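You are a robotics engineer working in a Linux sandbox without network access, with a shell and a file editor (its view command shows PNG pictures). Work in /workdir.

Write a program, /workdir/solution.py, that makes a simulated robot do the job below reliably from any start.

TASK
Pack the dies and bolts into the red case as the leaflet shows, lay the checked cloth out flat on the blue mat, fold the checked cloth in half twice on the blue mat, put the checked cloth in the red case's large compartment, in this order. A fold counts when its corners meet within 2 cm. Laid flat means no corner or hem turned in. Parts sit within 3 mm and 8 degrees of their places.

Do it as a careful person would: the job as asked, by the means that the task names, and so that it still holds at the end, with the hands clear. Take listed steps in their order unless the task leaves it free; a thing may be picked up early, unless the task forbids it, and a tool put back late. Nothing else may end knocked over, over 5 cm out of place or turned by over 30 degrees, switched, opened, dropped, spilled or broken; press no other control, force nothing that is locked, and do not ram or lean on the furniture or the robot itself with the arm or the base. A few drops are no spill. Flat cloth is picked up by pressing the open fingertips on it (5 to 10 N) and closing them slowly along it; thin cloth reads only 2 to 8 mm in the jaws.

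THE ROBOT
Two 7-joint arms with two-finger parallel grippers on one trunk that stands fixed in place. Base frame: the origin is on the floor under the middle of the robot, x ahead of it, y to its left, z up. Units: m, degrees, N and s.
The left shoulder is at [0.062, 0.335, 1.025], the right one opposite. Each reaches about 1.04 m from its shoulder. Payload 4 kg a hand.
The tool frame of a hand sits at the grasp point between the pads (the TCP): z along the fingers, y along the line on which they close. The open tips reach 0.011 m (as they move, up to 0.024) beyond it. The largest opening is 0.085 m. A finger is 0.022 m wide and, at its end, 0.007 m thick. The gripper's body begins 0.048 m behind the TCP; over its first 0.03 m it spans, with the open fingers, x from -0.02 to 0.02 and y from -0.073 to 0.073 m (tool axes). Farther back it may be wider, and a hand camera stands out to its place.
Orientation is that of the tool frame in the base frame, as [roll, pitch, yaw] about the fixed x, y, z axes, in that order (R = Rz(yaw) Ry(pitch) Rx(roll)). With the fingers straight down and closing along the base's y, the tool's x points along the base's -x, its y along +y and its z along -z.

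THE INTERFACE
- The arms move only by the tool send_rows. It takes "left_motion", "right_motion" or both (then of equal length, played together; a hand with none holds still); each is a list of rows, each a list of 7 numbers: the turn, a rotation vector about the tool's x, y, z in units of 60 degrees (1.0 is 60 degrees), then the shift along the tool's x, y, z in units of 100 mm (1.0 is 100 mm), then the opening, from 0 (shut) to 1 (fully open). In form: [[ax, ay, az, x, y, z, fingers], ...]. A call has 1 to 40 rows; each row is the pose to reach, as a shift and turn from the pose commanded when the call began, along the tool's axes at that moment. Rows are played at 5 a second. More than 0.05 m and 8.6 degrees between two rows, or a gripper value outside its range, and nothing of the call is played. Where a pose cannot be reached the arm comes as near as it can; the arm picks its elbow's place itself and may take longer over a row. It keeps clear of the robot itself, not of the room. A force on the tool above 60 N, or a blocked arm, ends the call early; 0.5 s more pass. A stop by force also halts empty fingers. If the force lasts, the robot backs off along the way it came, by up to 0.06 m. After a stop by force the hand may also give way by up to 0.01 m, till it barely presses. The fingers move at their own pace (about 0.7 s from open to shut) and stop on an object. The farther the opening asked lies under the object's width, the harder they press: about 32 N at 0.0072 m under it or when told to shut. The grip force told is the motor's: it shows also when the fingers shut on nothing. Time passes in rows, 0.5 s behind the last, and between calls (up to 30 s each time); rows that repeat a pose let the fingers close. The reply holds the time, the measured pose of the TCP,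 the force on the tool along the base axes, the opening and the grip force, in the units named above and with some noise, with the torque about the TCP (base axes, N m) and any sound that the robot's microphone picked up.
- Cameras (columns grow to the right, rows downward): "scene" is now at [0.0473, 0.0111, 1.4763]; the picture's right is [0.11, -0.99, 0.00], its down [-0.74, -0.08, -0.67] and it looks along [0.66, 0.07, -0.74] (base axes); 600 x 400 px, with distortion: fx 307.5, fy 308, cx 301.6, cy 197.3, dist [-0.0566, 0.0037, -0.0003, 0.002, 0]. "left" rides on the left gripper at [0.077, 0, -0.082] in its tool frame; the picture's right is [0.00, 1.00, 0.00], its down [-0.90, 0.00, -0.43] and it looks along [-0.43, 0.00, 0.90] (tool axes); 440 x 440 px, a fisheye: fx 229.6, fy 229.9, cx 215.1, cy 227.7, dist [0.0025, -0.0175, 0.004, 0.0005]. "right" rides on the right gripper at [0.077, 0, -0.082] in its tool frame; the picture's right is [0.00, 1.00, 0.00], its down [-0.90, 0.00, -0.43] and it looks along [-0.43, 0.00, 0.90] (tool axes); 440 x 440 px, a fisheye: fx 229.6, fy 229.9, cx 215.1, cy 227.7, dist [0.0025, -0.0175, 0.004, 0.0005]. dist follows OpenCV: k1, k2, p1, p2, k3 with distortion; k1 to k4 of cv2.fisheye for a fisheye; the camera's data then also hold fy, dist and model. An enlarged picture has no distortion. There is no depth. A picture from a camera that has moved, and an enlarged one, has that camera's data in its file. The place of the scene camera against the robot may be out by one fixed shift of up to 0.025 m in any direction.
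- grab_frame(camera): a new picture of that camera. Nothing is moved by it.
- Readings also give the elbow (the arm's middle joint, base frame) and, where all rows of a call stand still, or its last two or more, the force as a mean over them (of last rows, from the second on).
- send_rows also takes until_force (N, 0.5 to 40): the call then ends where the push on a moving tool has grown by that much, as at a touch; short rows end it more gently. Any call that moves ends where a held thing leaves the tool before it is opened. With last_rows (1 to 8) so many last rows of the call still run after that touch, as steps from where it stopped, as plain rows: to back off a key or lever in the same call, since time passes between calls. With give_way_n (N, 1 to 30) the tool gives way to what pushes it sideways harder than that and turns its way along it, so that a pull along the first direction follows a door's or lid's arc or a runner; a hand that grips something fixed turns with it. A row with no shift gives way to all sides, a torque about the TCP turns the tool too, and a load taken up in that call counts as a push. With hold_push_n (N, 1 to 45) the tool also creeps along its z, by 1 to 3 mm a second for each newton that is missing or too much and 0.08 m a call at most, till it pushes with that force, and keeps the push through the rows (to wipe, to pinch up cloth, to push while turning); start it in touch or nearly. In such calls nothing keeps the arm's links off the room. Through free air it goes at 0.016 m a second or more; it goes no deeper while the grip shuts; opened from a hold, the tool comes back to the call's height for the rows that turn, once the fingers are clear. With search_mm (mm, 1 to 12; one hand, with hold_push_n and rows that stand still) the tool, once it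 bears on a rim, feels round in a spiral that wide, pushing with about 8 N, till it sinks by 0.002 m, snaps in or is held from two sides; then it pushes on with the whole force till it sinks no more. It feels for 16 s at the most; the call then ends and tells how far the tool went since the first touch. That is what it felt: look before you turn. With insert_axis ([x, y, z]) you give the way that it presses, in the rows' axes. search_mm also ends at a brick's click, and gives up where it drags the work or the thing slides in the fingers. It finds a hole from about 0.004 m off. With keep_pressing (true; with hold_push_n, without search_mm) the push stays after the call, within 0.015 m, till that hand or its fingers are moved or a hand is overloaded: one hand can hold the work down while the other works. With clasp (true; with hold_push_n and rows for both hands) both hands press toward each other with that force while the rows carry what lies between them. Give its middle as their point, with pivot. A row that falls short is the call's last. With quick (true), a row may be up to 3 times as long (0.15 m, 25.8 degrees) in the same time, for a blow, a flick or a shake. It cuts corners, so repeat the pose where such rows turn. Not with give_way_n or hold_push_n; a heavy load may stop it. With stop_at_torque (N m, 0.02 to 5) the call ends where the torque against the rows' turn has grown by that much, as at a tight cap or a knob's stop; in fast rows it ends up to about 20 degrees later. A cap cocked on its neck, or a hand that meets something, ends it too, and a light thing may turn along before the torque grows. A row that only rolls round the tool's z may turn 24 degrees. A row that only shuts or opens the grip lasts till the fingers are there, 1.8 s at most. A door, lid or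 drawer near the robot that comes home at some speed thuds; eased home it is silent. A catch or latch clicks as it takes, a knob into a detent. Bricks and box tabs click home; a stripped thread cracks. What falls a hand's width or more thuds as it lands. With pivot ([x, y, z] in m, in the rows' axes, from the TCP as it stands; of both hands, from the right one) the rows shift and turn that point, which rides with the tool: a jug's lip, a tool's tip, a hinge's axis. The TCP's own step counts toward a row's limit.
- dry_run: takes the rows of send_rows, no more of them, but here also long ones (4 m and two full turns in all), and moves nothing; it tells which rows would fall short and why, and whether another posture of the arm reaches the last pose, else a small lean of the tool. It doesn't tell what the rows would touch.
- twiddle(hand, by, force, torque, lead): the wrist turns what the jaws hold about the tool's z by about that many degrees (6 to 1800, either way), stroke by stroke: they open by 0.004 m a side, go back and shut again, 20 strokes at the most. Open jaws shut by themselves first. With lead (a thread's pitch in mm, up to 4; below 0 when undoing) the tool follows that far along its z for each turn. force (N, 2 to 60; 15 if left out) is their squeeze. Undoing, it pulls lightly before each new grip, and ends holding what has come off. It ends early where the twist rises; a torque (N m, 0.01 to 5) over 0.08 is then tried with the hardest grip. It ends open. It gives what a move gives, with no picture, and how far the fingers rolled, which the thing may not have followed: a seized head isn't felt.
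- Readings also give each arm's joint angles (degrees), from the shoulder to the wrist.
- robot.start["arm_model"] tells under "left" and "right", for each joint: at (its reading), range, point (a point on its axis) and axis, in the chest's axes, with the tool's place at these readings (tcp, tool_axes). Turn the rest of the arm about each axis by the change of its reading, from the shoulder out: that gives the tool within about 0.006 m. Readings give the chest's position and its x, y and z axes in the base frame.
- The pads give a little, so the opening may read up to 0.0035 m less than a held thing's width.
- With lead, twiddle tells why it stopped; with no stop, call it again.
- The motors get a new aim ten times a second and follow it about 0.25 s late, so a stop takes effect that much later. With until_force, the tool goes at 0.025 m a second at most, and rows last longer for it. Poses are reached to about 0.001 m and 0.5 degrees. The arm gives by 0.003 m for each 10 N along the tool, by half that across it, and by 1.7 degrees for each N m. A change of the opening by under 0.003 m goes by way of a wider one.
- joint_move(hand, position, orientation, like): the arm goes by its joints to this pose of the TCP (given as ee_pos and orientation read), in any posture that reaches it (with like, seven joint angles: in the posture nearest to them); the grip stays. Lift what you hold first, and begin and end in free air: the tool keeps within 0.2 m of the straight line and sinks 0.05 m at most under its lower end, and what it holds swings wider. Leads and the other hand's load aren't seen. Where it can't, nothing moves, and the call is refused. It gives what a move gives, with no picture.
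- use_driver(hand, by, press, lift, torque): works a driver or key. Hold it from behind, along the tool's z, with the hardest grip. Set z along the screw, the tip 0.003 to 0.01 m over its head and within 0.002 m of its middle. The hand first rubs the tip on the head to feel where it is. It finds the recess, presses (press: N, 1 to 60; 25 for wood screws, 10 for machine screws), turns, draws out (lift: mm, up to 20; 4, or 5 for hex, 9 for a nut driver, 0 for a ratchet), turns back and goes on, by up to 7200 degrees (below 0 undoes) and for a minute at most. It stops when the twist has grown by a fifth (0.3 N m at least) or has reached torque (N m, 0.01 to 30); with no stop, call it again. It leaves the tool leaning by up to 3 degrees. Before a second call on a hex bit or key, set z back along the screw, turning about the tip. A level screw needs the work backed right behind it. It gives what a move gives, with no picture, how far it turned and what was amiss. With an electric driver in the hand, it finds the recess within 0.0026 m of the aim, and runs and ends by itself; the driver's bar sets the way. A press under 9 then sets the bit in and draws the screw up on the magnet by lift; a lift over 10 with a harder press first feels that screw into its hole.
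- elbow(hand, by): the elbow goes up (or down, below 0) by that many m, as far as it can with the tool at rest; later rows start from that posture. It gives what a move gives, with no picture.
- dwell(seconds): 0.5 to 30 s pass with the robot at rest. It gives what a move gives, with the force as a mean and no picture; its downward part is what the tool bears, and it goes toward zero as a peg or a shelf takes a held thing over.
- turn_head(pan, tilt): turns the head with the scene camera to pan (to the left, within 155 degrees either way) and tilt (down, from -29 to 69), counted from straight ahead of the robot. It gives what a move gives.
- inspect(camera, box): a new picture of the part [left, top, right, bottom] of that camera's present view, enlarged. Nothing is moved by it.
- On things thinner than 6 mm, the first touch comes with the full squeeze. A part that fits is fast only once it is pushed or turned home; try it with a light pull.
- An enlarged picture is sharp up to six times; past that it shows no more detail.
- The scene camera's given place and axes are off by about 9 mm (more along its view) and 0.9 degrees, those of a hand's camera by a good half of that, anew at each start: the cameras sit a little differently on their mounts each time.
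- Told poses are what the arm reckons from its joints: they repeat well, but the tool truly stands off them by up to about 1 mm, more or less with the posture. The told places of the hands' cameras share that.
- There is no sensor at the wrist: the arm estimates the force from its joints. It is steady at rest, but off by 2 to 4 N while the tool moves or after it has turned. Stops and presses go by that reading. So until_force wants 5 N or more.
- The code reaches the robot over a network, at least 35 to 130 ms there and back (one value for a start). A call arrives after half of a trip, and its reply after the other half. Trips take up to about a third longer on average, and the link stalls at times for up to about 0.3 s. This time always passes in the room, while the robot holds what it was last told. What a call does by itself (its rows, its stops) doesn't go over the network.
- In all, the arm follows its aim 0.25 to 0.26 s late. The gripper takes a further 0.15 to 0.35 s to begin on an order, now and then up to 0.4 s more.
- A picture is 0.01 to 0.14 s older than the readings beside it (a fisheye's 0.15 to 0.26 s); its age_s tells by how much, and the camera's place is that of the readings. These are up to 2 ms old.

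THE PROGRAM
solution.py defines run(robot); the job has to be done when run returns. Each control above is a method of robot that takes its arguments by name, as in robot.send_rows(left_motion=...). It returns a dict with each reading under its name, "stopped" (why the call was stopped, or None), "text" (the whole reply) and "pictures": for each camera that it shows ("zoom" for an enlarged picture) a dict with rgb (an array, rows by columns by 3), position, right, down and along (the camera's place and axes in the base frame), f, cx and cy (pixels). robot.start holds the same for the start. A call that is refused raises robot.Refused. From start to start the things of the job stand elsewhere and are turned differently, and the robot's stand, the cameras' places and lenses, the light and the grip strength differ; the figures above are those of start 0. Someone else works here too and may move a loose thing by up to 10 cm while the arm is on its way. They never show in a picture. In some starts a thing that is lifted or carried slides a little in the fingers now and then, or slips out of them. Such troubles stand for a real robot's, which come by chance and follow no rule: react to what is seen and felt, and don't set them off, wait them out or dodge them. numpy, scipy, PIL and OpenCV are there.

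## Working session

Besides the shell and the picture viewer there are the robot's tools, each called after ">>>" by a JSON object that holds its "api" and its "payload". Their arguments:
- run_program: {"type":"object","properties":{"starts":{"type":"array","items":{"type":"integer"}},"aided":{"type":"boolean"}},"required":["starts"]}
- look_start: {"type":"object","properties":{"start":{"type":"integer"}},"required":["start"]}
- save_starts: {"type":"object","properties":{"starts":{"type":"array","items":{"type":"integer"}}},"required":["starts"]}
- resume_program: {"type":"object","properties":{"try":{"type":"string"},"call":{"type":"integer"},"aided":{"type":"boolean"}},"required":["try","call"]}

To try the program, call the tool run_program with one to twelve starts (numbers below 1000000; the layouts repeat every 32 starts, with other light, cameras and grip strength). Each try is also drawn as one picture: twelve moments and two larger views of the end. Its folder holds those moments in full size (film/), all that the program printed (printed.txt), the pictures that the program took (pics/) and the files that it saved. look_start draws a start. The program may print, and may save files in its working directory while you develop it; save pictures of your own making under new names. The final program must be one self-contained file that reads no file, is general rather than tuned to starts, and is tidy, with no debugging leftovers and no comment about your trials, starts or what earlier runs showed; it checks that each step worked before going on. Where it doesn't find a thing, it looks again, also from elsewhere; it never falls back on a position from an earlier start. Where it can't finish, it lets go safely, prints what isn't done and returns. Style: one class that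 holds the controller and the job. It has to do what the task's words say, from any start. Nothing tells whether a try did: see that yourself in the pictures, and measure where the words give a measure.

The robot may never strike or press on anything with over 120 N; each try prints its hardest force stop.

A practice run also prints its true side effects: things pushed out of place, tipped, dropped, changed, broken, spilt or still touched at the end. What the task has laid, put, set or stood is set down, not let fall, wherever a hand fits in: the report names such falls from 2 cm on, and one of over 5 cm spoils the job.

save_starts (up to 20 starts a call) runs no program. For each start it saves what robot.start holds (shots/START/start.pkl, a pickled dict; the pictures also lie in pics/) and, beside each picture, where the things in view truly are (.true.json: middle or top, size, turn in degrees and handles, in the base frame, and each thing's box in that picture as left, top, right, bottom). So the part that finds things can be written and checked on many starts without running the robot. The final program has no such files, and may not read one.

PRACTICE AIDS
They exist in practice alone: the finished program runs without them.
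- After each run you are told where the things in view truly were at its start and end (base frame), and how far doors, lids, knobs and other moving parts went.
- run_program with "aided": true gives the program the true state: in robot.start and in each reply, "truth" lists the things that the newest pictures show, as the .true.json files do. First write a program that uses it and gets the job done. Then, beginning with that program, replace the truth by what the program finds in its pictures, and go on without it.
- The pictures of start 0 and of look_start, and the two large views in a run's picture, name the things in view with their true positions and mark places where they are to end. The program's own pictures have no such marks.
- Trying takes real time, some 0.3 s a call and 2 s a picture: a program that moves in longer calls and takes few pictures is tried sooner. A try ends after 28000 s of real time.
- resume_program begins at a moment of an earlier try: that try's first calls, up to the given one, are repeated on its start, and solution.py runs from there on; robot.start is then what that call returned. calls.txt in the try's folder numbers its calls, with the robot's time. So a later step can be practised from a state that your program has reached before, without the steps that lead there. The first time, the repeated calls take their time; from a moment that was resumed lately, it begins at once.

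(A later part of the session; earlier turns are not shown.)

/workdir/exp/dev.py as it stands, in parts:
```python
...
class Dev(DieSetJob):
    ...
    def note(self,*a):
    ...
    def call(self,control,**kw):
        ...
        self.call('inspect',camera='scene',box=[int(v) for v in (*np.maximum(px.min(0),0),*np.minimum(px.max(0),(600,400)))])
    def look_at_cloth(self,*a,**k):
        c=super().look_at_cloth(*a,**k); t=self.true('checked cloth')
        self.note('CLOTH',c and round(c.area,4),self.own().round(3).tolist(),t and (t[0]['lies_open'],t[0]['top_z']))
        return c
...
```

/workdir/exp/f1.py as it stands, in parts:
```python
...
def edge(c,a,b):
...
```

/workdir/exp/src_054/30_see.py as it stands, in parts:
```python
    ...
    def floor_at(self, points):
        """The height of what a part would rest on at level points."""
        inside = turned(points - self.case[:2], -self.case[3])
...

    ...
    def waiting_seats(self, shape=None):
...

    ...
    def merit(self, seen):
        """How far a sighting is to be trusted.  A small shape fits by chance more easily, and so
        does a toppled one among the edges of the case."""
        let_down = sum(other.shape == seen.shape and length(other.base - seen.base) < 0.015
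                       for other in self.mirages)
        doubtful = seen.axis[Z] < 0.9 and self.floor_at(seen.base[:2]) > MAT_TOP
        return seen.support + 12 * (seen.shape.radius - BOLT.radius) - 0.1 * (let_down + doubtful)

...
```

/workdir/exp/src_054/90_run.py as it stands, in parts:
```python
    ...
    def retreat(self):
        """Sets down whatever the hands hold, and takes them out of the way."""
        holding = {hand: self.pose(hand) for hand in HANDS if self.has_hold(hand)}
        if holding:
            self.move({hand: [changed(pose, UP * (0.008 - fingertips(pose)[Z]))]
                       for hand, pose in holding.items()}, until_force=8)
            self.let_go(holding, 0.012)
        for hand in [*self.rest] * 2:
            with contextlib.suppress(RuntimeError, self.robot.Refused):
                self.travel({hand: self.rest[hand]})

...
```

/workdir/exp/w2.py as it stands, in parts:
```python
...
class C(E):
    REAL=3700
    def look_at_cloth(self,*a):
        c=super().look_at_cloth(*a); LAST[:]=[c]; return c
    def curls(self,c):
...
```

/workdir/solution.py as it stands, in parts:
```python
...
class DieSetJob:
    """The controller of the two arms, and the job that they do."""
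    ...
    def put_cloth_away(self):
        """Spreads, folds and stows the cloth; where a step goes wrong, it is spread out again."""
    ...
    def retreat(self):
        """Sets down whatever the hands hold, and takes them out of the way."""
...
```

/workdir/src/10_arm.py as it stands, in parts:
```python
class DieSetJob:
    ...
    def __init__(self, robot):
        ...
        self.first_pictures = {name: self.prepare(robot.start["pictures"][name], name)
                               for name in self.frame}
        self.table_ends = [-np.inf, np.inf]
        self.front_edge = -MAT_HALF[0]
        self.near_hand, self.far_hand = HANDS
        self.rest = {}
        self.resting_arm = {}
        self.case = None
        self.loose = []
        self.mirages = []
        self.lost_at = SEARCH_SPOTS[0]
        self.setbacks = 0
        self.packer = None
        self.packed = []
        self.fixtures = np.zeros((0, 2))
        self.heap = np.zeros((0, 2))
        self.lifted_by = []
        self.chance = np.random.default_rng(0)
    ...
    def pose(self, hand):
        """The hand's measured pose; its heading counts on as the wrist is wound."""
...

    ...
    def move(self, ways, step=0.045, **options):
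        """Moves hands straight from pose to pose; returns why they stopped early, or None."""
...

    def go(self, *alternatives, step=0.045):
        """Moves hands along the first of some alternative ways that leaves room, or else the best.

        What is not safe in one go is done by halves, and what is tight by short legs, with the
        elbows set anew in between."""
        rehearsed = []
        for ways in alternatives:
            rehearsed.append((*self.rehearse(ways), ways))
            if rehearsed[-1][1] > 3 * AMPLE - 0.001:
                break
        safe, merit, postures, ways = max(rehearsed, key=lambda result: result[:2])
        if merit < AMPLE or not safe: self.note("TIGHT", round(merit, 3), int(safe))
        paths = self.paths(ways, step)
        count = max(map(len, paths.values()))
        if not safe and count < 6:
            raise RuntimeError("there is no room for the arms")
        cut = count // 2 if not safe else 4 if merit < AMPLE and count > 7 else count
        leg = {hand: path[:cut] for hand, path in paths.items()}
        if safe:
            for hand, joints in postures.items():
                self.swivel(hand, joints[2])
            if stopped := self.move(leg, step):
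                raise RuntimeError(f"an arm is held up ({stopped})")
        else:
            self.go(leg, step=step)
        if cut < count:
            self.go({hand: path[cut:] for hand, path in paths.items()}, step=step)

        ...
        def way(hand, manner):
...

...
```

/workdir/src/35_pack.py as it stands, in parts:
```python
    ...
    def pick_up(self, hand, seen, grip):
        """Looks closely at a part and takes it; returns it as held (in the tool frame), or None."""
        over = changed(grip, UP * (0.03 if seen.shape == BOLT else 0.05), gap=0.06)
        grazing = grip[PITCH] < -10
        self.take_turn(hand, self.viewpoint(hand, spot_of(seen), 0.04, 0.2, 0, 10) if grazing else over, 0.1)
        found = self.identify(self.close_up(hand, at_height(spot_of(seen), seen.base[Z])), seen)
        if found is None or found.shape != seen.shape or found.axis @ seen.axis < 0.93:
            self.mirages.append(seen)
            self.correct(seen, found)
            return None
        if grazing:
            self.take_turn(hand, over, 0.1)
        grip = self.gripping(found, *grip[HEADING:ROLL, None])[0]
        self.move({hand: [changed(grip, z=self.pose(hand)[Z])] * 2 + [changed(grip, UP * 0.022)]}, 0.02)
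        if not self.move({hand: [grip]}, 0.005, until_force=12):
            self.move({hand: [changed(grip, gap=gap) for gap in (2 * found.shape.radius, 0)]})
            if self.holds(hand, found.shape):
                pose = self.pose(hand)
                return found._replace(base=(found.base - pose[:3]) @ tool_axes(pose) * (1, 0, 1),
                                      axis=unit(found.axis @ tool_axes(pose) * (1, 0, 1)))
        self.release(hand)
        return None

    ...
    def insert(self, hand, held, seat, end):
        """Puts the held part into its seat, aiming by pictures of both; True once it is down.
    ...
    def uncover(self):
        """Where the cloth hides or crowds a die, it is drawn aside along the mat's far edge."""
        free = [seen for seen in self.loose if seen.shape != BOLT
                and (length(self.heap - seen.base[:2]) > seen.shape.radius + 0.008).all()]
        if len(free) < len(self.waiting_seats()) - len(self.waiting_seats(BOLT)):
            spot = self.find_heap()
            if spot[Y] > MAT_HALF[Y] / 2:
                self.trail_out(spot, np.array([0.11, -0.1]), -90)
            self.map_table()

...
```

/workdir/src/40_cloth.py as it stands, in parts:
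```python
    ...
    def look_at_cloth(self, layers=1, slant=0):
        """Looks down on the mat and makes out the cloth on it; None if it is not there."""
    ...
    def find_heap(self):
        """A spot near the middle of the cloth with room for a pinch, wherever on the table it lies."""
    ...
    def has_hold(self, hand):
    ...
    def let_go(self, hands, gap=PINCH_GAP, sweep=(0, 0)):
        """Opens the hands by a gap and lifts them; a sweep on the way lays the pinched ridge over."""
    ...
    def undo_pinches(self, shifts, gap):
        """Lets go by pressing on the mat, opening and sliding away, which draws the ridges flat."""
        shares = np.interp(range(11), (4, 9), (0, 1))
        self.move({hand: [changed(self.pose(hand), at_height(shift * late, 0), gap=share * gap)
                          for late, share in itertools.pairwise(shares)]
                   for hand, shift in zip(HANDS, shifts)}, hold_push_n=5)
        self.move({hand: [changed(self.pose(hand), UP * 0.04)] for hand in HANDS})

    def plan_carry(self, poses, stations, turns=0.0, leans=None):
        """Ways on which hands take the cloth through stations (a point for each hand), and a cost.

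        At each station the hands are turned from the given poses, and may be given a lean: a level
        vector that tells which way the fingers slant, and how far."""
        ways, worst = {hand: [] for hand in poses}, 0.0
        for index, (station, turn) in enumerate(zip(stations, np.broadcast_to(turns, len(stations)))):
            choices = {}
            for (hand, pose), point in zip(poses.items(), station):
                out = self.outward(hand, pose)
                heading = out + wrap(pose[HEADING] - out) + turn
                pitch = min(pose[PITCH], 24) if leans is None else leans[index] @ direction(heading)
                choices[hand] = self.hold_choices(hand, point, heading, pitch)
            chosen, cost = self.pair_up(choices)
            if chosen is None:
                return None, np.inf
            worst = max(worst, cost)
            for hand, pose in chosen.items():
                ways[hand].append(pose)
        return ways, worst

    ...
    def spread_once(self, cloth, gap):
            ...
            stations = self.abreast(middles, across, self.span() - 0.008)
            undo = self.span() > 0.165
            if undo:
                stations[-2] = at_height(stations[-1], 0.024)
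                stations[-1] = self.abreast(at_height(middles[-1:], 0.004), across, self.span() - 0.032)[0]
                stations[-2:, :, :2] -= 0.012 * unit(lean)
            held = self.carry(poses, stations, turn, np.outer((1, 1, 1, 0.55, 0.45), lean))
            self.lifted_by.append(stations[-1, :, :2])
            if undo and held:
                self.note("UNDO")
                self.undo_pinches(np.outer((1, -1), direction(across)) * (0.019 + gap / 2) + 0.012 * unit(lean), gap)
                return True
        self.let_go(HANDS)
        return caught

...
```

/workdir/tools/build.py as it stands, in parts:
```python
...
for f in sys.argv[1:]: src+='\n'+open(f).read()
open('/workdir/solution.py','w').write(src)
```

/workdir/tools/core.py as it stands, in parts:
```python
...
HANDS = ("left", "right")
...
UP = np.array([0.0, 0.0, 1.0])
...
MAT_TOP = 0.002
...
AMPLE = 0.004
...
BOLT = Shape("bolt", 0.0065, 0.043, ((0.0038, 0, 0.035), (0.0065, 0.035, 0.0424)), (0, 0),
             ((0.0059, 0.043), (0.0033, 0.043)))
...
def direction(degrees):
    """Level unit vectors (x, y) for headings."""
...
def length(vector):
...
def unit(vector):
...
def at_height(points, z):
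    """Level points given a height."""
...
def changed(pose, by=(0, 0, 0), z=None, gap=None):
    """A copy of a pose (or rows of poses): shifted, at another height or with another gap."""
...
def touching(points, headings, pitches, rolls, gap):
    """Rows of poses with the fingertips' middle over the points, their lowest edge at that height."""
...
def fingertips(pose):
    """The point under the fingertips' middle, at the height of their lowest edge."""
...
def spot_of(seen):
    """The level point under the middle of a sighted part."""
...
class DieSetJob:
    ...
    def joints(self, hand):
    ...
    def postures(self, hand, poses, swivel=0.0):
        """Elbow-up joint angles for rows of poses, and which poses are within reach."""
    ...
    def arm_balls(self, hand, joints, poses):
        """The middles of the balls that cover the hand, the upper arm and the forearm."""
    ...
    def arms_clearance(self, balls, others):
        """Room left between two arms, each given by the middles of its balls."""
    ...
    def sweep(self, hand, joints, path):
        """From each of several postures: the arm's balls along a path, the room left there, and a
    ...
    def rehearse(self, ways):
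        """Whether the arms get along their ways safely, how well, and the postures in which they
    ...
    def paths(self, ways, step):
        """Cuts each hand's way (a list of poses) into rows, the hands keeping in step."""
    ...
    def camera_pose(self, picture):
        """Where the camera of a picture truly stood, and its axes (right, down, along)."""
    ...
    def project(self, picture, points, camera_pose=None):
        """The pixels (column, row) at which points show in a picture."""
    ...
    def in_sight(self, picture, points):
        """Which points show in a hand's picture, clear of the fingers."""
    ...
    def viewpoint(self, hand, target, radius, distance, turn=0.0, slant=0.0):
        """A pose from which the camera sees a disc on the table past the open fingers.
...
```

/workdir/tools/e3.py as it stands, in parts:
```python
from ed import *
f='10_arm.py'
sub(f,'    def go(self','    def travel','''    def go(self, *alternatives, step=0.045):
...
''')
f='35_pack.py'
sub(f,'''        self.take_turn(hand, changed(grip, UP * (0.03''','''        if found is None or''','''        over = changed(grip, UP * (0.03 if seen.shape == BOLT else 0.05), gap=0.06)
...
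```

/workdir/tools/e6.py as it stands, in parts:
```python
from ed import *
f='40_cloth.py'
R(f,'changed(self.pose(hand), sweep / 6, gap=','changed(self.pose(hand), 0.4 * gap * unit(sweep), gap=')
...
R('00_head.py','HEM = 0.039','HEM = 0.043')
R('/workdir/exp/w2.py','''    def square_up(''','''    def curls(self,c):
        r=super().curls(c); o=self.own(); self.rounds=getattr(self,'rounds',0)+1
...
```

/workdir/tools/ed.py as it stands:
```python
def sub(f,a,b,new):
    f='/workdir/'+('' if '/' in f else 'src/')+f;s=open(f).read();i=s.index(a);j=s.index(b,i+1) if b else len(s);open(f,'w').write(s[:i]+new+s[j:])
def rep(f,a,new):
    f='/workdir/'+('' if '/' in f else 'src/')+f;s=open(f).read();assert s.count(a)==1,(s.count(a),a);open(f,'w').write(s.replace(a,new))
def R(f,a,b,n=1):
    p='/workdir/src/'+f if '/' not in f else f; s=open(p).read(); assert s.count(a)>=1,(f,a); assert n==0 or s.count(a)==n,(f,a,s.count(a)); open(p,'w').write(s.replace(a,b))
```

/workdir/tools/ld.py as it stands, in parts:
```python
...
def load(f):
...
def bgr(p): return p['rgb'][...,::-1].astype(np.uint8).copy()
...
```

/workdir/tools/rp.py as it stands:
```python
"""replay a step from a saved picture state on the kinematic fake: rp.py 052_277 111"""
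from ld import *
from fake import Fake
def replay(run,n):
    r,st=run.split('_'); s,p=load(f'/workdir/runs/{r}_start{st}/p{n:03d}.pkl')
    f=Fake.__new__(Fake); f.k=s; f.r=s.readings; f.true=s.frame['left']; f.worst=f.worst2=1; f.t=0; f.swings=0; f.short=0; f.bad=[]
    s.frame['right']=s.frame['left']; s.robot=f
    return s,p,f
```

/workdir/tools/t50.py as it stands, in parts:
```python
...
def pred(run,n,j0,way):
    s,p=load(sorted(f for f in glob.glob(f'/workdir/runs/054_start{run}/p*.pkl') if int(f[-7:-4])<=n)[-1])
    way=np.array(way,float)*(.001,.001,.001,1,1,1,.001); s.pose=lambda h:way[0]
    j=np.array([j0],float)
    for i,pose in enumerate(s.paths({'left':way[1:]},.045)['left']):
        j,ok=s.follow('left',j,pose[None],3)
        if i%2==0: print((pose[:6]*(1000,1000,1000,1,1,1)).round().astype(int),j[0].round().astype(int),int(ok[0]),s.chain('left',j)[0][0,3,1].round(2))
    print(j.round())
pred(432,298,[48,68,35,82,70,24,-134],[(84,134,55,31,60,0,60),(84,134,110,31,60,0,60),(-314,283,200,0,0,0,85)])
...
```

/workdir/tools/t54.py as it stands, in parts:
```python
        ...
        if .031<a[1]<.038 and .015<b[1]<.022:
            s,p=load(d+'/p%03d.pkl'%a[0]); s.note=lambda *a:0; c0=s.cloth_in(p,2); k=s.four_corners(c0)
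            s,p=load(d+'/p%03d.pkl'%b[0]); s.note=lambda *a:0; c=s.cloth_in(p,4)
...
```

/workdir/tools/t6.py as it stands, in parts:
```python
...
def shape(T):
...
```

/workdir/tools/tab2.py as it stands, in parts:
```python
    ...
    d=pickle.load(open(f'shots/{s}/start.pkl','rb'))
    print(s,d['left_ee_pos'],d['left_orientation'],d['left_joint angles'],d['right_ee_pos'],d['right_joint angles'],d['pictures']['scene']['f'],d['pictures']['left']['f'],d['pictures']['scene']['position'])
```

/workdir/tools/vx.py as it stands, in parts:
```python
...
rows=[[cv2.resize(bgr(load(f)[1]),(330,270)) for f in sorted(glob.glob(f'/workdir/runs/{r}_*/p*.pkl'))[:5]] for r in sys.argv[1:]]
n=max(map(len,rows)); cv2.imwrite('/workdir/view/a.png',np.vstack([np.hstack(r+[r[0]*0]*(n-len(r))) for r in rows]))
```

```bash
cd /workdir/tools; sed -n '/def look_twice/,/def merit/p' ../src/30_see.py | grep -v '^$' | sed -n '1,200p' | awk '/def fit_case|def check_case|def is_seated|def find_case/{skip=1} /def steel_at|def sightings_of|def is_genuine|def refine|def look_twice/{skip=0} !skip'; grep -m1 SURVEY ../runs/064_start479/log.txt | cut -c1-420; ls ../runs/064_start479/p0[12]*.pkl | xargs -n1 basename | paste -sd' '; cat > t57.py <<'E'
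from ld import *
ims=[]
for f in sorted(glob.glob('/workdir/runs/064_start479/p*.pkl')):
    n=int(f[-7:-4])
    if not (20<n<40 or 218<n<250): continue
    s,p=load(f); q=np.array([.051,.214,.021])
    if not s.in_sight(p,q[None])[0]: continue
    c=s.project(p,q); r=.04*p['f']/length(q-s.camera_pose(p)[0])
    im=cv2.resize(cv2.getRectSubPix(bgr(p),(int(2*r),)*2,tuple(map(float,c))),(170,170),interpolation=cv2.INTER_CUBIC); cv2.putText(im,str(n),(2,14),0,.5,(0,255,255)); ims.append(im)
ims+=[ims[0]*0]*(-len(ims)%6); cv2.imwrite('/workdir/view/a.png',np.vstack([np.hstack(ims[i:i+6]) for i in range(0,min(len(ims),18),6)]))
E
python3 t57.py
```

```text
    def look_twice(self, spot, half, turn=0):
        """Two pictures of a stretch of the table, from above and at a slant, by the nearer hand."""
        hand, pictures = self.nearest_hand(spot), []
        area = at_height(level_grid(spot, half, 0.01), 0.02)
        for slant in (5, 35):
            self.take_turn(hand, self.viewpoint(hand, spot, 0.17, 0.32, turn, slant))
            pictures.append(self.enlarge(hand, area))
        return pictures
    def in_case(self, points, z=0.0):
        """Level points of the case, at a height over its underside, in the table frame."""
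        return at_height(turned(points, self.case[3]), z) + self.case[:3]
    def case_walls(self):
        """Points along the upper edges of the case's walls, and the walls' directions."""
        corners = CASE_HALF * [(1, 1), (1, -1), (-1, -1), (-1, 1), (1, 1)]
        divider = [(DIVIDER, side * CASE_HALF[1]) for side in (-1, 1)]
        return along_lines(self.in_case(corners, CASE_HEIGHT), self.in_case(divider, CASE_HEIGHT))
    def mouths(self, seats):
        """Points round the mouths of some of the case's holes, and the rims' directions."""
        rims = [(seat, direction(np.arange(0, 360, 7.5)) * radius) for seat in seats
                for radius in (seat.radius, BUSH_RADIUS)[:1 + (seat.shape == BOLT)]]
        return (np.vstack([self.in_case(seat.place + rim, seat.height) for seat, rim in rims]),
                np.vstack([at_height(turned(unit(rim), self.case[3] + 90) * 0.002, 0) for _, rim in rims]))
    def steel_at(self, pictures, points):
        """Which points look like steel in every picture that shows them, and in two at the least."""
        shown = np.array([self.in_sight(picture, points) for picture in pictures])
        steel = np.array([is_steel(self.colours(picture, points)) for picture in pictures])
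        inside = np.abs(points[..., Y] - np.clip(points[..., Y], *np.add(self.table_ends, (0.01, -0.01))))
        return (steel | ~shown).all(0) & (shown.sum(0) >= 2) & (inside == 0)
    def refine(self, pictures, seen, freedoms, blur=1.2, stiffness=0.0):
        """A sighting moved, within some freedoms, to where it fits the pictures best."""
        shape, base, axis, _ = seen
        contours = [contour_of(shape, base, axis, self.camera_pose(picture)[0]) for picture in pictures]
        pivot = base + axis * (shape.height - 0.005)
        shift, turn, support = self.match(pictures, contours, pivot, freedoms, blur, stiffness)
        return Sighting(shape, pivot + shift + turn.apply(base - pivot), turn.apply(axis), support)
    def resting_bases(self, shape, axis, points):
        """Where the lower end is of a part that rests, with its axis so, over level points."""
        lift = shape.drums[0][0] * length(axis[:2]) + shape.height * (axis[Z] < -0.5)
        return at_height(points - axis[:2] * shape.height / 2, self.floor_at(points) + lift)
    def sightings_of(self, pictures, ground, shape, axis):
        """The likeliest places, among level points, for a part that rests with its axis so."""
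        bases = self.resting_bases(shape, axis, ground)
        bases = bases[self.steel_at(pictures, bases + axis * (shape.height - 0.003))]
        tiles = np.floor(bases[:, :2] / 0.04) @ (1, 100)
        found = []
        for tile in np.unique(tiles):
            near = bases[tiles == tile]
            base = near[len(near) // 2]
            around = base + axis * (shape.height - 0.003) + at_height(level_grid((0, 0), 0.03, 0.03), 0)
            shares = np.array([self.in_sight(picture, around).mean() for picture in pictures])
            views = [p for p, share in zip(pictures, shares) if share >= np.sort(shares)[-2]]
            contours = [contour_of(shape, base, axis, self.camera_pose(p)[0]) for p in views]
            support = np.mean([self.support(p, points[::2] + near[:, None] - base, tangents[::2], 1.3)
                               for p, (points, tangents) in zip(views, contours)], axis=0)
            found.append((views, Sighting(shape, near[support.argmax()], axis, support.max())))
        found.sort(key=lambda entry: -entry[1].support)
        return [self.refine(views, seen, twists(np.eye(3) * 0.003), 0.9) for views, seen in found[:5]]
    def resting_axes(self, shape):
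        """The directions that a part's axis can have once it has toppled."""
        rise = (shape.drums[-1][0] - shape.drums[0][0]) / (0.6 * shape.height)
        return [-UP, *unit(at_height(direction(np.arange(0, 360, 15.0)), rise))]
    def is_genuine(self, pictures, seen):
        """Tells a standing spigot die from a bush, by the light spot in its middle."""
        if "spigot" not in seen.shape.name or seen.axis[Z] < 0.9:
            return True
        top = seen.base + seen.axis * seen.shape.height
        rings = top + np.multiply.outer((0.002, 0.006), at_height(direction(np.arange(0, 360, 30)), 0))
        middle, around = np.mean([self.colours(picture, rings).mean((1, 2)) for picture in pictures
                                  if self.in_sight(picture, rings).all()] or [(0, 0)], axis=0)
        return middle > around
    def waiting_seats(self, shape=None):
        return [seat for seat in SEATS if seat not in self.packed and shape in (None, seat.shape)]
[34 66s 153r] SURVEY large socket die [-0.198  0.38  -0.003]  0.69; small socket die [-0.104  0.348 -0.002]  0.74; medium socket die [-0.116  0.295 -0.001]  0.70; large spigot die [-0.128  0.067  0.001]  0.62; small spigot die [ 0.047  0.053 -0.001]  0.57; medium spigot die [-0.052  0.188 -0.   ]  0.54; bolt [-0.113  0.393  0.002]  0.55; bolt [ 0.05   0.214 -0.001]  0.36;
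p011.pkl p013.pkl p015.pkl p016.pkl p018.pkl p020.pkl p022.pkl p024.pkl p026.pkl p028.pkl
```

View /workdir/view/a.png

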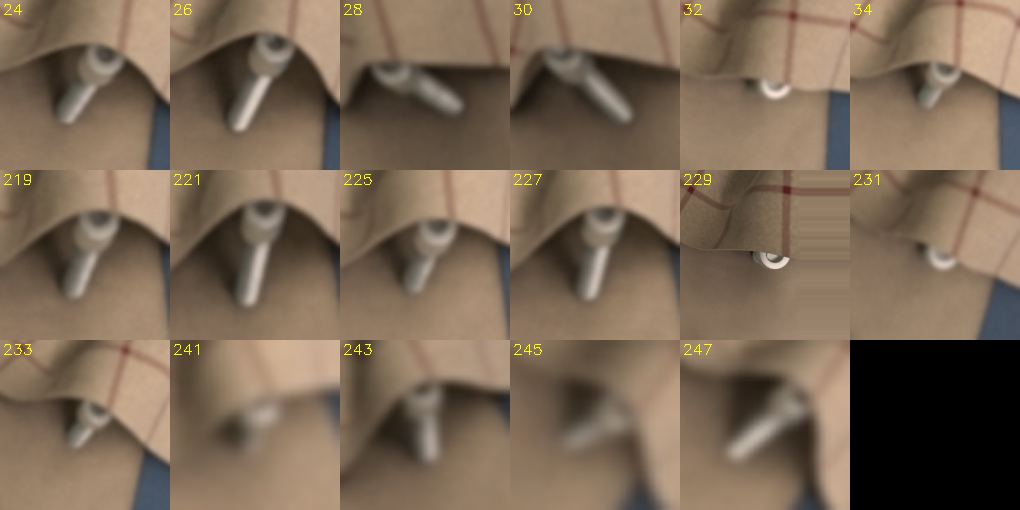

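```bash
cd /workdir/tools; grep "leant\|blocked" ../runs/064_start479/log.txt | grep -v TROUBLE | cut -d' ' -f1 | tr -d '[' | paste -sd' '; k=$(grep -m1 "leant\|blocked" ../runs/064_start479/log.txt | cut -d' ' -f1 | tr -d '['); for k in $k 418; do python3 jl.py 064_479 $((k-2)) $k 200 | sed 's/ w[0-9.]* / /g; s/ r -3[0-9][0-9] .*j[-0-9,]*//' | cut -c1-130; done; sed -i '/^pred(/d; s/if i%2==0: print/if 0: print/; s/    print(j.round())/    print(j.round(),s.chain("left",j)[0][0,3,1].round(2))/; s/054_start/064_start/' t50.py; cat >> t50.py <<'E'
pred(464,80,[36,12,44,117,-11,54,14],[(-308,270,200,0,0,0,85),(-142,269,100,-46,24,0,60),(-142,269,82,-46,24,0,60)])
E
python3 t50.py; cat > t58.py <<'E'
from rp import *
s,p,f=replay('064_467',458); s.readings['left_joint angles']=[-10,15,-47,97,22,62,-40]; s.readings['right_joint angles']=[54,25,0,83,31,75,-98]
P={'left':np.array([-.227,.097,.305,-3,15,0,0]),'right':np.array([-.233,-.09,.305,-34,30,0,0])}; s.pose=lambda h:P[h]
W={'left':list(touching(np.array([[-.245,.096,.28],[-.245,.096,.12],[-.145,.096,.07]]),[-4]*3,[12,36,36],[0,12,12],0)),'right':list(touching(np.array([[-.245,-.096,.28],[-.245,-.096,.12],[-.145,-.096,.07]]),[-34]*3,[36,12,12],0,0))}
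path=s.paths(W,.045)['left']; j=s.postures('left',np.tile(P['left'],(7,1)),np.arange(-45.,46,15))[0]; j=np.vstack([s.joints('left'),j])
print(s.table_ends,(s.sweep('left',j,path)[1]*1000).round().T[[0,2,4,6,7]]); print(s.rehearse(W))
s,p,f=replay('064_449',int(sorted(f for f in glob.glob('/workdir/runs/064_start449/p*.pkl') if int(f[-7:-4])<=230)[-1][-7:-4]))
for jl,pl,jr,pr in (([-70,46,-24,108,-16,26,97],[.046,.124,.036,-75,24,1,0],[83,74,15,40,7,34,-53],[-.122,.114,.034,-14,36,12,0]),([-68,49,-22,100,-14,31,95],[.078,.131,.027,-75,24,0,0],[86,70,17,49,8,29,-56],[-.15,.12,.03,-14,36,12,0])):
    print(s.arms_clearance(s.arm_balls('left',np.array([jl],float),np.array([pl])),s.arm_balls('right',np.array([jr],float),np.array([pr]))))
E
python3 t58.py
```

```text
387 388 389 418 453 548 549 550 584 585 586 623
385 1104s s l -261 163 222|-17 14 0 ey0.22 j51,9,42,117,-11,43,14 
386 MOVE  bolt 115.0 left [ -0.1807   0.1777   0.0288  90.     -24.       0.       0.029 ] [ -0.0969  -0.0324   0.0453 -75.8225  6
387 1118s s l -214 187 100|-46 28 4 ey0.37 j-28,31,-34,130,-57,1,103 stopped in row 15 (left hand): the arm was blocked (upper arm
387 TROUBLE  an arm is held up (stopped in row 15 (left hand): the arm was blocked (upper arm on something outside); the commanded
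387 TIGHT  -0.036 1
416 1165s s l -260 162 221|-17 13 0 ey0.2 j63,11,56,118,-16,44,19 
417 MOVE  bolt 270.0 left [ -0.1806   0.1775   0.0288  90.     -24.       0.       0.029 ] [ -0.0928  -0.032    0.0453 -90.8193  6
418 1181s s l -213 166 106|-47 29 5 ey0.37 j-26,31,-37,130,-66,-2,109 stopped in row 8 (left hand): the arm was blocked (upper arm
418 TROUBLE  an arm is held up (stopped in row 8 (left hand): the arm was blocked (upper arm on something outside); the commanded 
418 TIGHT  -0.035 1
[[ -8.  35.   6. 111. -52.  31. 104.]] 0.31
[-inf, np.float64(0.4320000000000002)] [[4. 4. 4. 4. 4. 4. 4. 4.]
 [4. 4. 4. 4. 4. 4. 4. 4.]
 [4. 4. 4. 4. 4. 4. 4. 4.]
 [4. 4. 4. 4. 4. 4. 4. 4.]
 [4. 4. 4. 4. 4. 4. 4. 4.]]
(np.False_, np.float64(-0.055738755171891446), {'left': array([ 52.0553,  10.0486,  30.    ,  98.7992,   0.1246,  58.3635, -20.1954])})
[0.011]
[-0.0002]
```

```bash
cd /workdir/tools; cat > e7.py <<'E'
from ed import *
R('/workdir/exp/w2.py','''def look_at_cloth(self,*a):
        c=super().look_at_cloth(*a);''','''def look_at_cloth(self,*a,**k):
        c=super().look_at_cloth(*a,**k);''')
f='10_arm.py'
R(f,'def go(self, *alternatives, step=0.045):','def go(self, *alternatives, step=0.045, wary=False):')
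R(f,'''        cut = count // 2 if not safe else 4 if merit < AMPLE and count > 7 else count
''','''        wary = wary or merit < AMPLE or bool(postures)
        cut = count // 2 if not safe else 4 if wary and count > 6 else count
''')
R(f,'self.go(leg, step=step)','self.go(leg, step=step, wary=True)')
R(f,'for hand, path in paths.items()}, step=step)','for hand, path in paths.items()}, step=step, wary=wary)')
f='35_pack.py'
R(f,'self.viewpoint(hand, spot_of(seen), 0.04, 0.2, 0, 10)','self.viewpoint(hand, spot_of(seen), 0.13, 0.24, 0, 10)')
sub(f,'''        """Where the cloth hides or crowds a die''','''            spot = self.find_heap()''','''        """Where the cloth hides or crowds a die, or half covers a bolt, it is drawn aside along
        the mat's far edge."""
        def crowded(seen, room):
            return (length(self.heap - seen.base[:2]) < seen.shape.radius + room).any()

        dies = [seen for seen in self.loose if seen.shape != BOLT and not crowded(seen, 0.008)]
        bolts = [seen for seen in self.loose if seen.shape == BOLT]
        missing = len(self.waiting_seats(BOLT)) - len(bolts)
        covered = any(seen.support < 0.42 and crowded(seen, 0.025) for seen in bolts)
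        if covered or len(dies) + len(bolts) + missing * (self.setbacks < 1) < len(self.waiting_seats()):
''')
f='30_see.py'
R(f,'''        does a toppled one among the edges of the case."""''','''        does a toppled one among the edges of the case, or any among other things of steel."""''')
R(f,'''        doubtful = seen.axis[Z] < 0.9 and self.floor_at(seen.base[:2]) > MAT_TOP
''','''        doubtful = (seen.axis[Z] < 0.9 and self.floor_at(seen.base[:2]) > MAT_TOP
                    or (length(self.fixtures - spot_of(seen)) < 0.04).sum() > 60)
''')
R(f,'''        self.loose = []
        pictures, ground''','''        self.loose, self.fixtures = [], self.fixtures[:0]
        pictures, ground''')
f='40_cloth.py'
sub(f,'''        """Lets go by pressing on the mat''','''    def plan_carry''','''        """Lets go by pressing on the mat, opening and sliding away, which draws the ridges flat;
        False where the arms have no room for that."""
        shares = np.interp(range(11), (4, 9), (0, 1))
        ways = {hand: [changed(self.pose(hand), at_height(shift * late, 0), gap=share * gap)
                       for late, share in itertools.pairwise(shares)] for hand, shift in zip(HANDS, shifts)}
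        swept = [self.sweep(hand, self.joints(hand)[None], way)[0] for hand, way in ways.items()]
        if self.arms_clearance(*swept)[-1, 0] < 0.012:
            return False
        self.move(ways, hold_push_n=5)
        self.move({hand: [changed(self.pose(hand), UP * 0.04)] for hand in HANDS})
        return True

''')
sub(f,'''            if undo and held:''','''        self.let_go(HANDS)
        return caught''','''            shifts = np.outer((1, -1), direction(across)) * (0.019 + gap / 2) + 0.012 * unit(lean)
            if undo and held and self.undo_pinches(shifts, gap):
                self.note("UNDO")
                return True
''')
f='90_run.py'
sub(f,'''        """Sets down whatever''','''            self.let_go(holding''','''        """Sets down whatever the hands hold, well inside the table's edge, and takes them out of the way."""
        holding = {hand: self.pose(hand) for hand in HANDS if self.has_hold(hand)}
        if holding:
            nearest = min(pose[X] for pose in holding.values())
            inward = (0.02 - nearest if nearest < self.front_edge + 0.08 else 0, 0, 0)
            if any(inward):
                self.move({hand: [changed(pose, inward, z=max(pose[Z], 0.12))] for hand, pose in holding.items()}, 0.025)
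            self.move({hand: [changed(self.pose(hand), UP * (0.008 - fingertips(self.pose(hand))[Z]))]
                       for hand in holding}, until_force=8)
''')
E
python3 e7.py; cd ..; python3 tools/build.py exp/dev.py exp/w1.py exp/w2.py; cd tools; for f in ../runs/0{54,64}_*/log.txt; do echo -n "${f:17:3}: "; grep -m1 SURVEY $f | grep -o "bolt[^;]*" | awk '{printf "%s ",$NF}'; done; echo; cat > t59.py <<'E'
from ld import *
for r,n in (('064_start479',221),('064_start478',60),('064_start449',60),('064_start464',70)):
    s,p=load(sorted(f for f in glob.glob(f'/workdir/runs/{r}/p*.pkl') if int(f[-7:-4])<=n)[-1]); c=np.median(s.fixtures,0)
    print(r,len(s.fixtures),c,[int((length(s.fixtures-q)<.04).sum()) for q in (c,(-.03,.318),(.002,.26),(-.014,.317),(.051,.214))],length(s.heap-(.05,.214)).min())
E
python3 t59.py; python3 ps.py 064 2>&1 | cut -c1-150 | head -14
```

```text
385: 0.65 0.50 388: 0.63 0.60 389: 0.51 0.45 391: 0.55 0.54 398: 0.65 0.56 402: 426: 0.57 0.56 432: 0.57 436: 0.63 0.57 438: 0.60 0.57 440: 0.62 0.60 446: 0.58 0.45 449: 0.67 0.51 451: 0.55 0.54 452: 0.64 0.61 455: 0.56 0.44 458: 0.55 0.55 462: 0.66 0.54 464: 0.55 466: 0.61 0.54 467: 0.60 0.59 472: 0.59 0.57 478: 0.64 0.46 479: 0.55 0.36 
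064_start479 265 [-0.02   0.276] [175, 114, 127, 125, 0] 0.015652475842498084
064_start478 236 [-0.014  0.27 ] [112, 64, 102, 72, 0] 0.1679434428609819
064_start449 641 [-0.016  0.244] [122, 125, 162, 143, 0] 0.027658633371879068
064_start464 250 [-0.02  0.28] [184, 104, 127, 114, 4] 0.008062257748298458
449: CASE65 sv8 sO mO lO #88:sPLp24>24c6 C63/63 H55(-1,1,-1d) S62 L6 F-0.9,0.2,-6 Z51,0; mP lP #145:boLp24>24c5 C54/54 H48(-2,2,0d) S51 L-3 Z38,0; #16
451: CASE74 sv8 sO #48:mORp-6>-6c44 C67/67 H68(-2,2,-1d) S52 L7 STOP#62 F-2.0,1.5,-9 Z50,0; lO sP mP lP bo #149:boRp24>24c5 C51/51 H49(-0,1,0d) S50 L-
452: CASE68 sv8 #34:sOLp42>42c80~mat C68/68; sv8 #44:sOLp24>24c71~mat C68/68 L0; #60:sORp18>18c28 C61/61 H64(-2,2,-0d) S59 L5 F-2.4,-2.7,-7 Z20,0 H61(
455: CASE69 sv8 #33:sOLp24>24c53~mat C68/68 L-0; sO mO lO #90:sPRp24>24c2 C42/42 H55(-2,-0,-4d) S47 L0 Z52,0; mP #120:lPLp30>30c62~mat C65/65 L0; lP #
458: CASE70 sv7 sv8 #53:sOLp24>24c55~mat C63/63 L0; #63:sORp30>30c18 C75/75 SLIP#77; CASE72 sv8 sO #106:mOLp24>24c59~mat C65/65 L-1; mO #133:lOLp24>24
462: CASE70 sv8 #33:sOLp24>24c53~mat C67/67 L0; sO #58:mOLp36>36c72~mat C72/72 L0; mO #99:lORp24>24c0 C64/64 SLIP#105; CASE65 sv6 lO #133:sPLp24>24c58
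464: CASE69 sv7 sO #49:mOLp36>36c68~mat C69/69 L0; mO #78:lOLp24>24c58~mat C67/67 STOP#83 STOP#84; sv5 #90:lOLp30>30c104~mat C69/69 L-0; lO sP mP #158
466: CASE71 sv8 #33:sOLp6>6c73~mat C65/65 L-0; sO #58:mOLp24>24c53~mat C66/66 L0; mO #83:lOLp30>30c64~mat C68/68 L-0; lO #114:sPLp24>24c53~mat C58/58 
467: CASE66 sv8 #34:sORp30>30c12 C6/17; sv8 sO #56:mOLp36>36c68~mat C70/70 L0; #70:mORp24>24c4 C65/65 SLIP#77; CASE68 sv7 mO #104:lOLp30>30c64~mat C71
472: CASE70 sv8 #38:sOLp24>24c58~mat C69/69 L1; sO #66:mOLp24>24c53~mat C67/67 L0; mO #91:lORp24>24c0 C5/9; sv6 lO #112:sPLp24>24c55~mat C58/58 L-0; s
478: CASE70 sv7 sv8 #53:sOLp42>42c79~mat C69/69 L-0; sO #88:mOLp24>24c53~mat C65/65 L0; #98:mORp24>24c6 C71/71 H66(0,-0,-1d) S66 L8 F-0.7,4.7,-5 Z18,0
479: CASE71 sv8 #34:sOLp24>24c59~mat C68/68 L-0; sO #64:mOLp24>24c58~mat C72/72 L-0; mO #93:lOLp36>36c71~mat C72/72 L-0; lO sP mP lP #171:boLp24>24c52
```

```bash
cd /workdir/tools; python3 - <<'E'
from ed import *
R('35_pack.py','any(seen.support < 0.42 and crowded','any((seen.support < 0.45 or self.setbacks > 0) and crowded')
E
cd ..; python3 tools/build.py exp/dev.py exp/w1.py exp/w2.py; cd tools; cat > smoke.py <<'E'
# runs the cloth stage of the built solution.py on the kinematic fake, with saved pictures
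from rp import *
import os,time,importlib.util,io
sp=importlib.util.spec_from_file_location('sol','/workdir/solution.py'); sol=importlib.util.module_from_spec(sp); sys.modules['sol']=sol; sp.loader.exec_module(sol)
d='/workdir/runs/054_start446'; L=[(int(l.split()[0][1:]),l.split('CLOTH')[1].split()[0]) for l in open(d+'/log.txt') if '] CLOTH' in l]
L=L[1:[a for _,a in L].index('0')+1]
k=max(i for i,(n,a) in enumerate(L) if float(a)>.06); L.insert(k,L[k]); print(L)
s,p,f=replay('054_446',L[0][0]); del s.note
s.__class__=getattr(sol,'C',sol.DieSetJob); s.log=io.StringIO(); s.t0=time.time(); s.CAP=1e9; s.packed=list(sol.SEATS); s.loose=[]
pics=[load(d+'/p%03d.pkl'%n)[1] for n,_ in L]; last=pics.pop()
s.enlarge=lambda h,pts:last if pts[...,1].mean()<-.2 else pics.pop(0) if len(pics)>1 else pics[0]
s.check_case=lambda:0
if hasattr(sol,'Dev'): s.call=lambda c,**k:sol.DieSetJob.call(s,c,**k)
print(s.put_cloth_away(),len(pics),f.t,f.short,f.worst,f.worst2)
s.move({h:[np.array([-.24,y,.3,0,24,0,0])] for h,y in zip(HANDS,(.1,-.1))}); s.retreat()
print(*[l.split('] ')[1].split()[0] for l in s.log.getvalue().splitlines() if '] ' in l])
E
(timeout 200 python3 t36.py 16 31 > /tmp/a.txt 2>&1 &); python3 smoke.py 2>&1 | tail -6 | cut -c1-700;  timeout 100 python3 t36.py 3 | cut -c1-150; sleep 12; cut -c1-150 /tmp/a.txt
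```

```text
  File "/workdir/solution.py", line 2121, in put_cloth_away
    cloth = self.fold_twice(self.spread_cloth())
                            ~~~~~~~~~~~~~~~~~^^
  File "/workdir/solution.py", line 1953, in spread_cloth
    raise RuntimeError("the cloth does not come to lie flat")
RuntimeError: the cloth does not come to lie flat
3 8 moves 8 packed 8 387s cpu24 room11 arms131 sw34 short0 flip0 TIGHT[0.001, 1.0] TIGHT[0.003, 1.0] TIGHT[-0.001, 1.0] TIGHT[-0.001, 1.0] TIGHT[0.0, 
16 8 moves 12 packed 8 403s cpu24 room20 arms6 sw15 short0 flip15 TIGHT[0.003, 1.0]
31 8 moves 13 packed 8 456s cpu30 room18 arms111 sw28 short0 flip137 TIGHT[0.001, 1.0] TIGHT[0.0, 1.0] TIGHT[0.0, 1.0] TIGHT[0.0, 1.0] TIGHT[0.0, 1.0]
```

```bash
cd /workdir; cat tools/smoke.py; wc -l src/*; cat exp/w2.py
```

```text
# runs the cloth stage of the built solution.py on the kinematic fake, with saved pictures
from rp import *
import os,time,importlib.util,io
sp=importlib.util.spec_from_file_location('sol','/workdir/solution.py'); sol=importlib.util.module_from_spec(sp); sys.modules['sol']=sol; sp.loader.exec_module(sol)
d='/workdir/runs/054_start446'; L=[(int(l.split()[0][1:]),l.split('CLOTH')[1].split()[0]) for l in open(d+'/log.txt') if '] CLOTH' in l]
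L=L[1:[a for _,a in L].index('0')+1]
k=max(i for i,(n,a) in enumerate(L) if float(a)>.06); L.insert(k,L[k]); print(L)
s,p,f=replay('054_446',L[0][0]); del s.note
s.__class__=getattr(sol,'C',sol.DieSetJob); s.log=io.StringIO(); s.t0=time.time(); s.CAP=1e9; s.packed=list(sol.SEATS); s.loose=[]
pics=[load(d+'/p%03d.pkl'%n)[1] for n,_ in L]; last=pics.pop()
s.enlarge=lambda h,pts:last if pts[...,1].mean()<-.2 else pics.pop(0) if len(pics)>1 else pics[0]
s.check_case=lambda:0
if hasattr(sol,'Dev'): s.call=lambda c,**k:sol.DieSetJob.call(s,c,**k)
print(s.put_cloth_away(),len(pics),f.t,f.short,f.worst,f.worst2)
s.move({h:[np.array([-.24,y,.3,0,24,0,0])] for h,y in zip(HANDS,(.1,-.1))}); s.retreat()
print(*[l.split('] ')[1].split()[0] for l in s.log.getvalue().splitlines() if '] ' in l])
   111 src/00_head.py
   134 src/05_helpers.py
    56 src/07_shapes.py
   325 src/10_arm.py
   267 src/20_vision.py
   213 src/30_see.py
   308 src/35_pack.py
   712 src/40_cloth.py
    43 src/90_run.py
  2169 total
LAST=[]
class C(E):
    REAL=3700
    def look_at_cloth(self,*a,**k):
        c=super().look_at_cloth(*a,**k); LAST[:]=[c]; return c
    def curls(self,c):
        r=super().curls(c); o=self.own(); self.rounds=getattr(self,'rounds',0)+1
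        self.note('CURL',(r*1000+4).round(),[round(o[np.argmax(o[:,:2]@k),2]*1000) for k in CORNERS])
        return r+np.array([0,0,0,.02])*(self.rounds==2)
    def square_up(self,c,corner):
        r=super().square_up(c,corner)
        if r is None and self.has_shape(LAST[0],(.5,.5),.025): self.note('TROUBLE','forced'); return LAST[0]
        return r
def run(robot):
    s=C(robot); s.k=int(re.search(r'start(\d+)',os.getcwd())[1])//32
    try:
        s.work()
        while len(s.packed)==8: s.attempt(s.put_cloth_away)
    except TimeoutError: pass
    except Exception: s.note(traceback.format_exc()); print('EXC')
```

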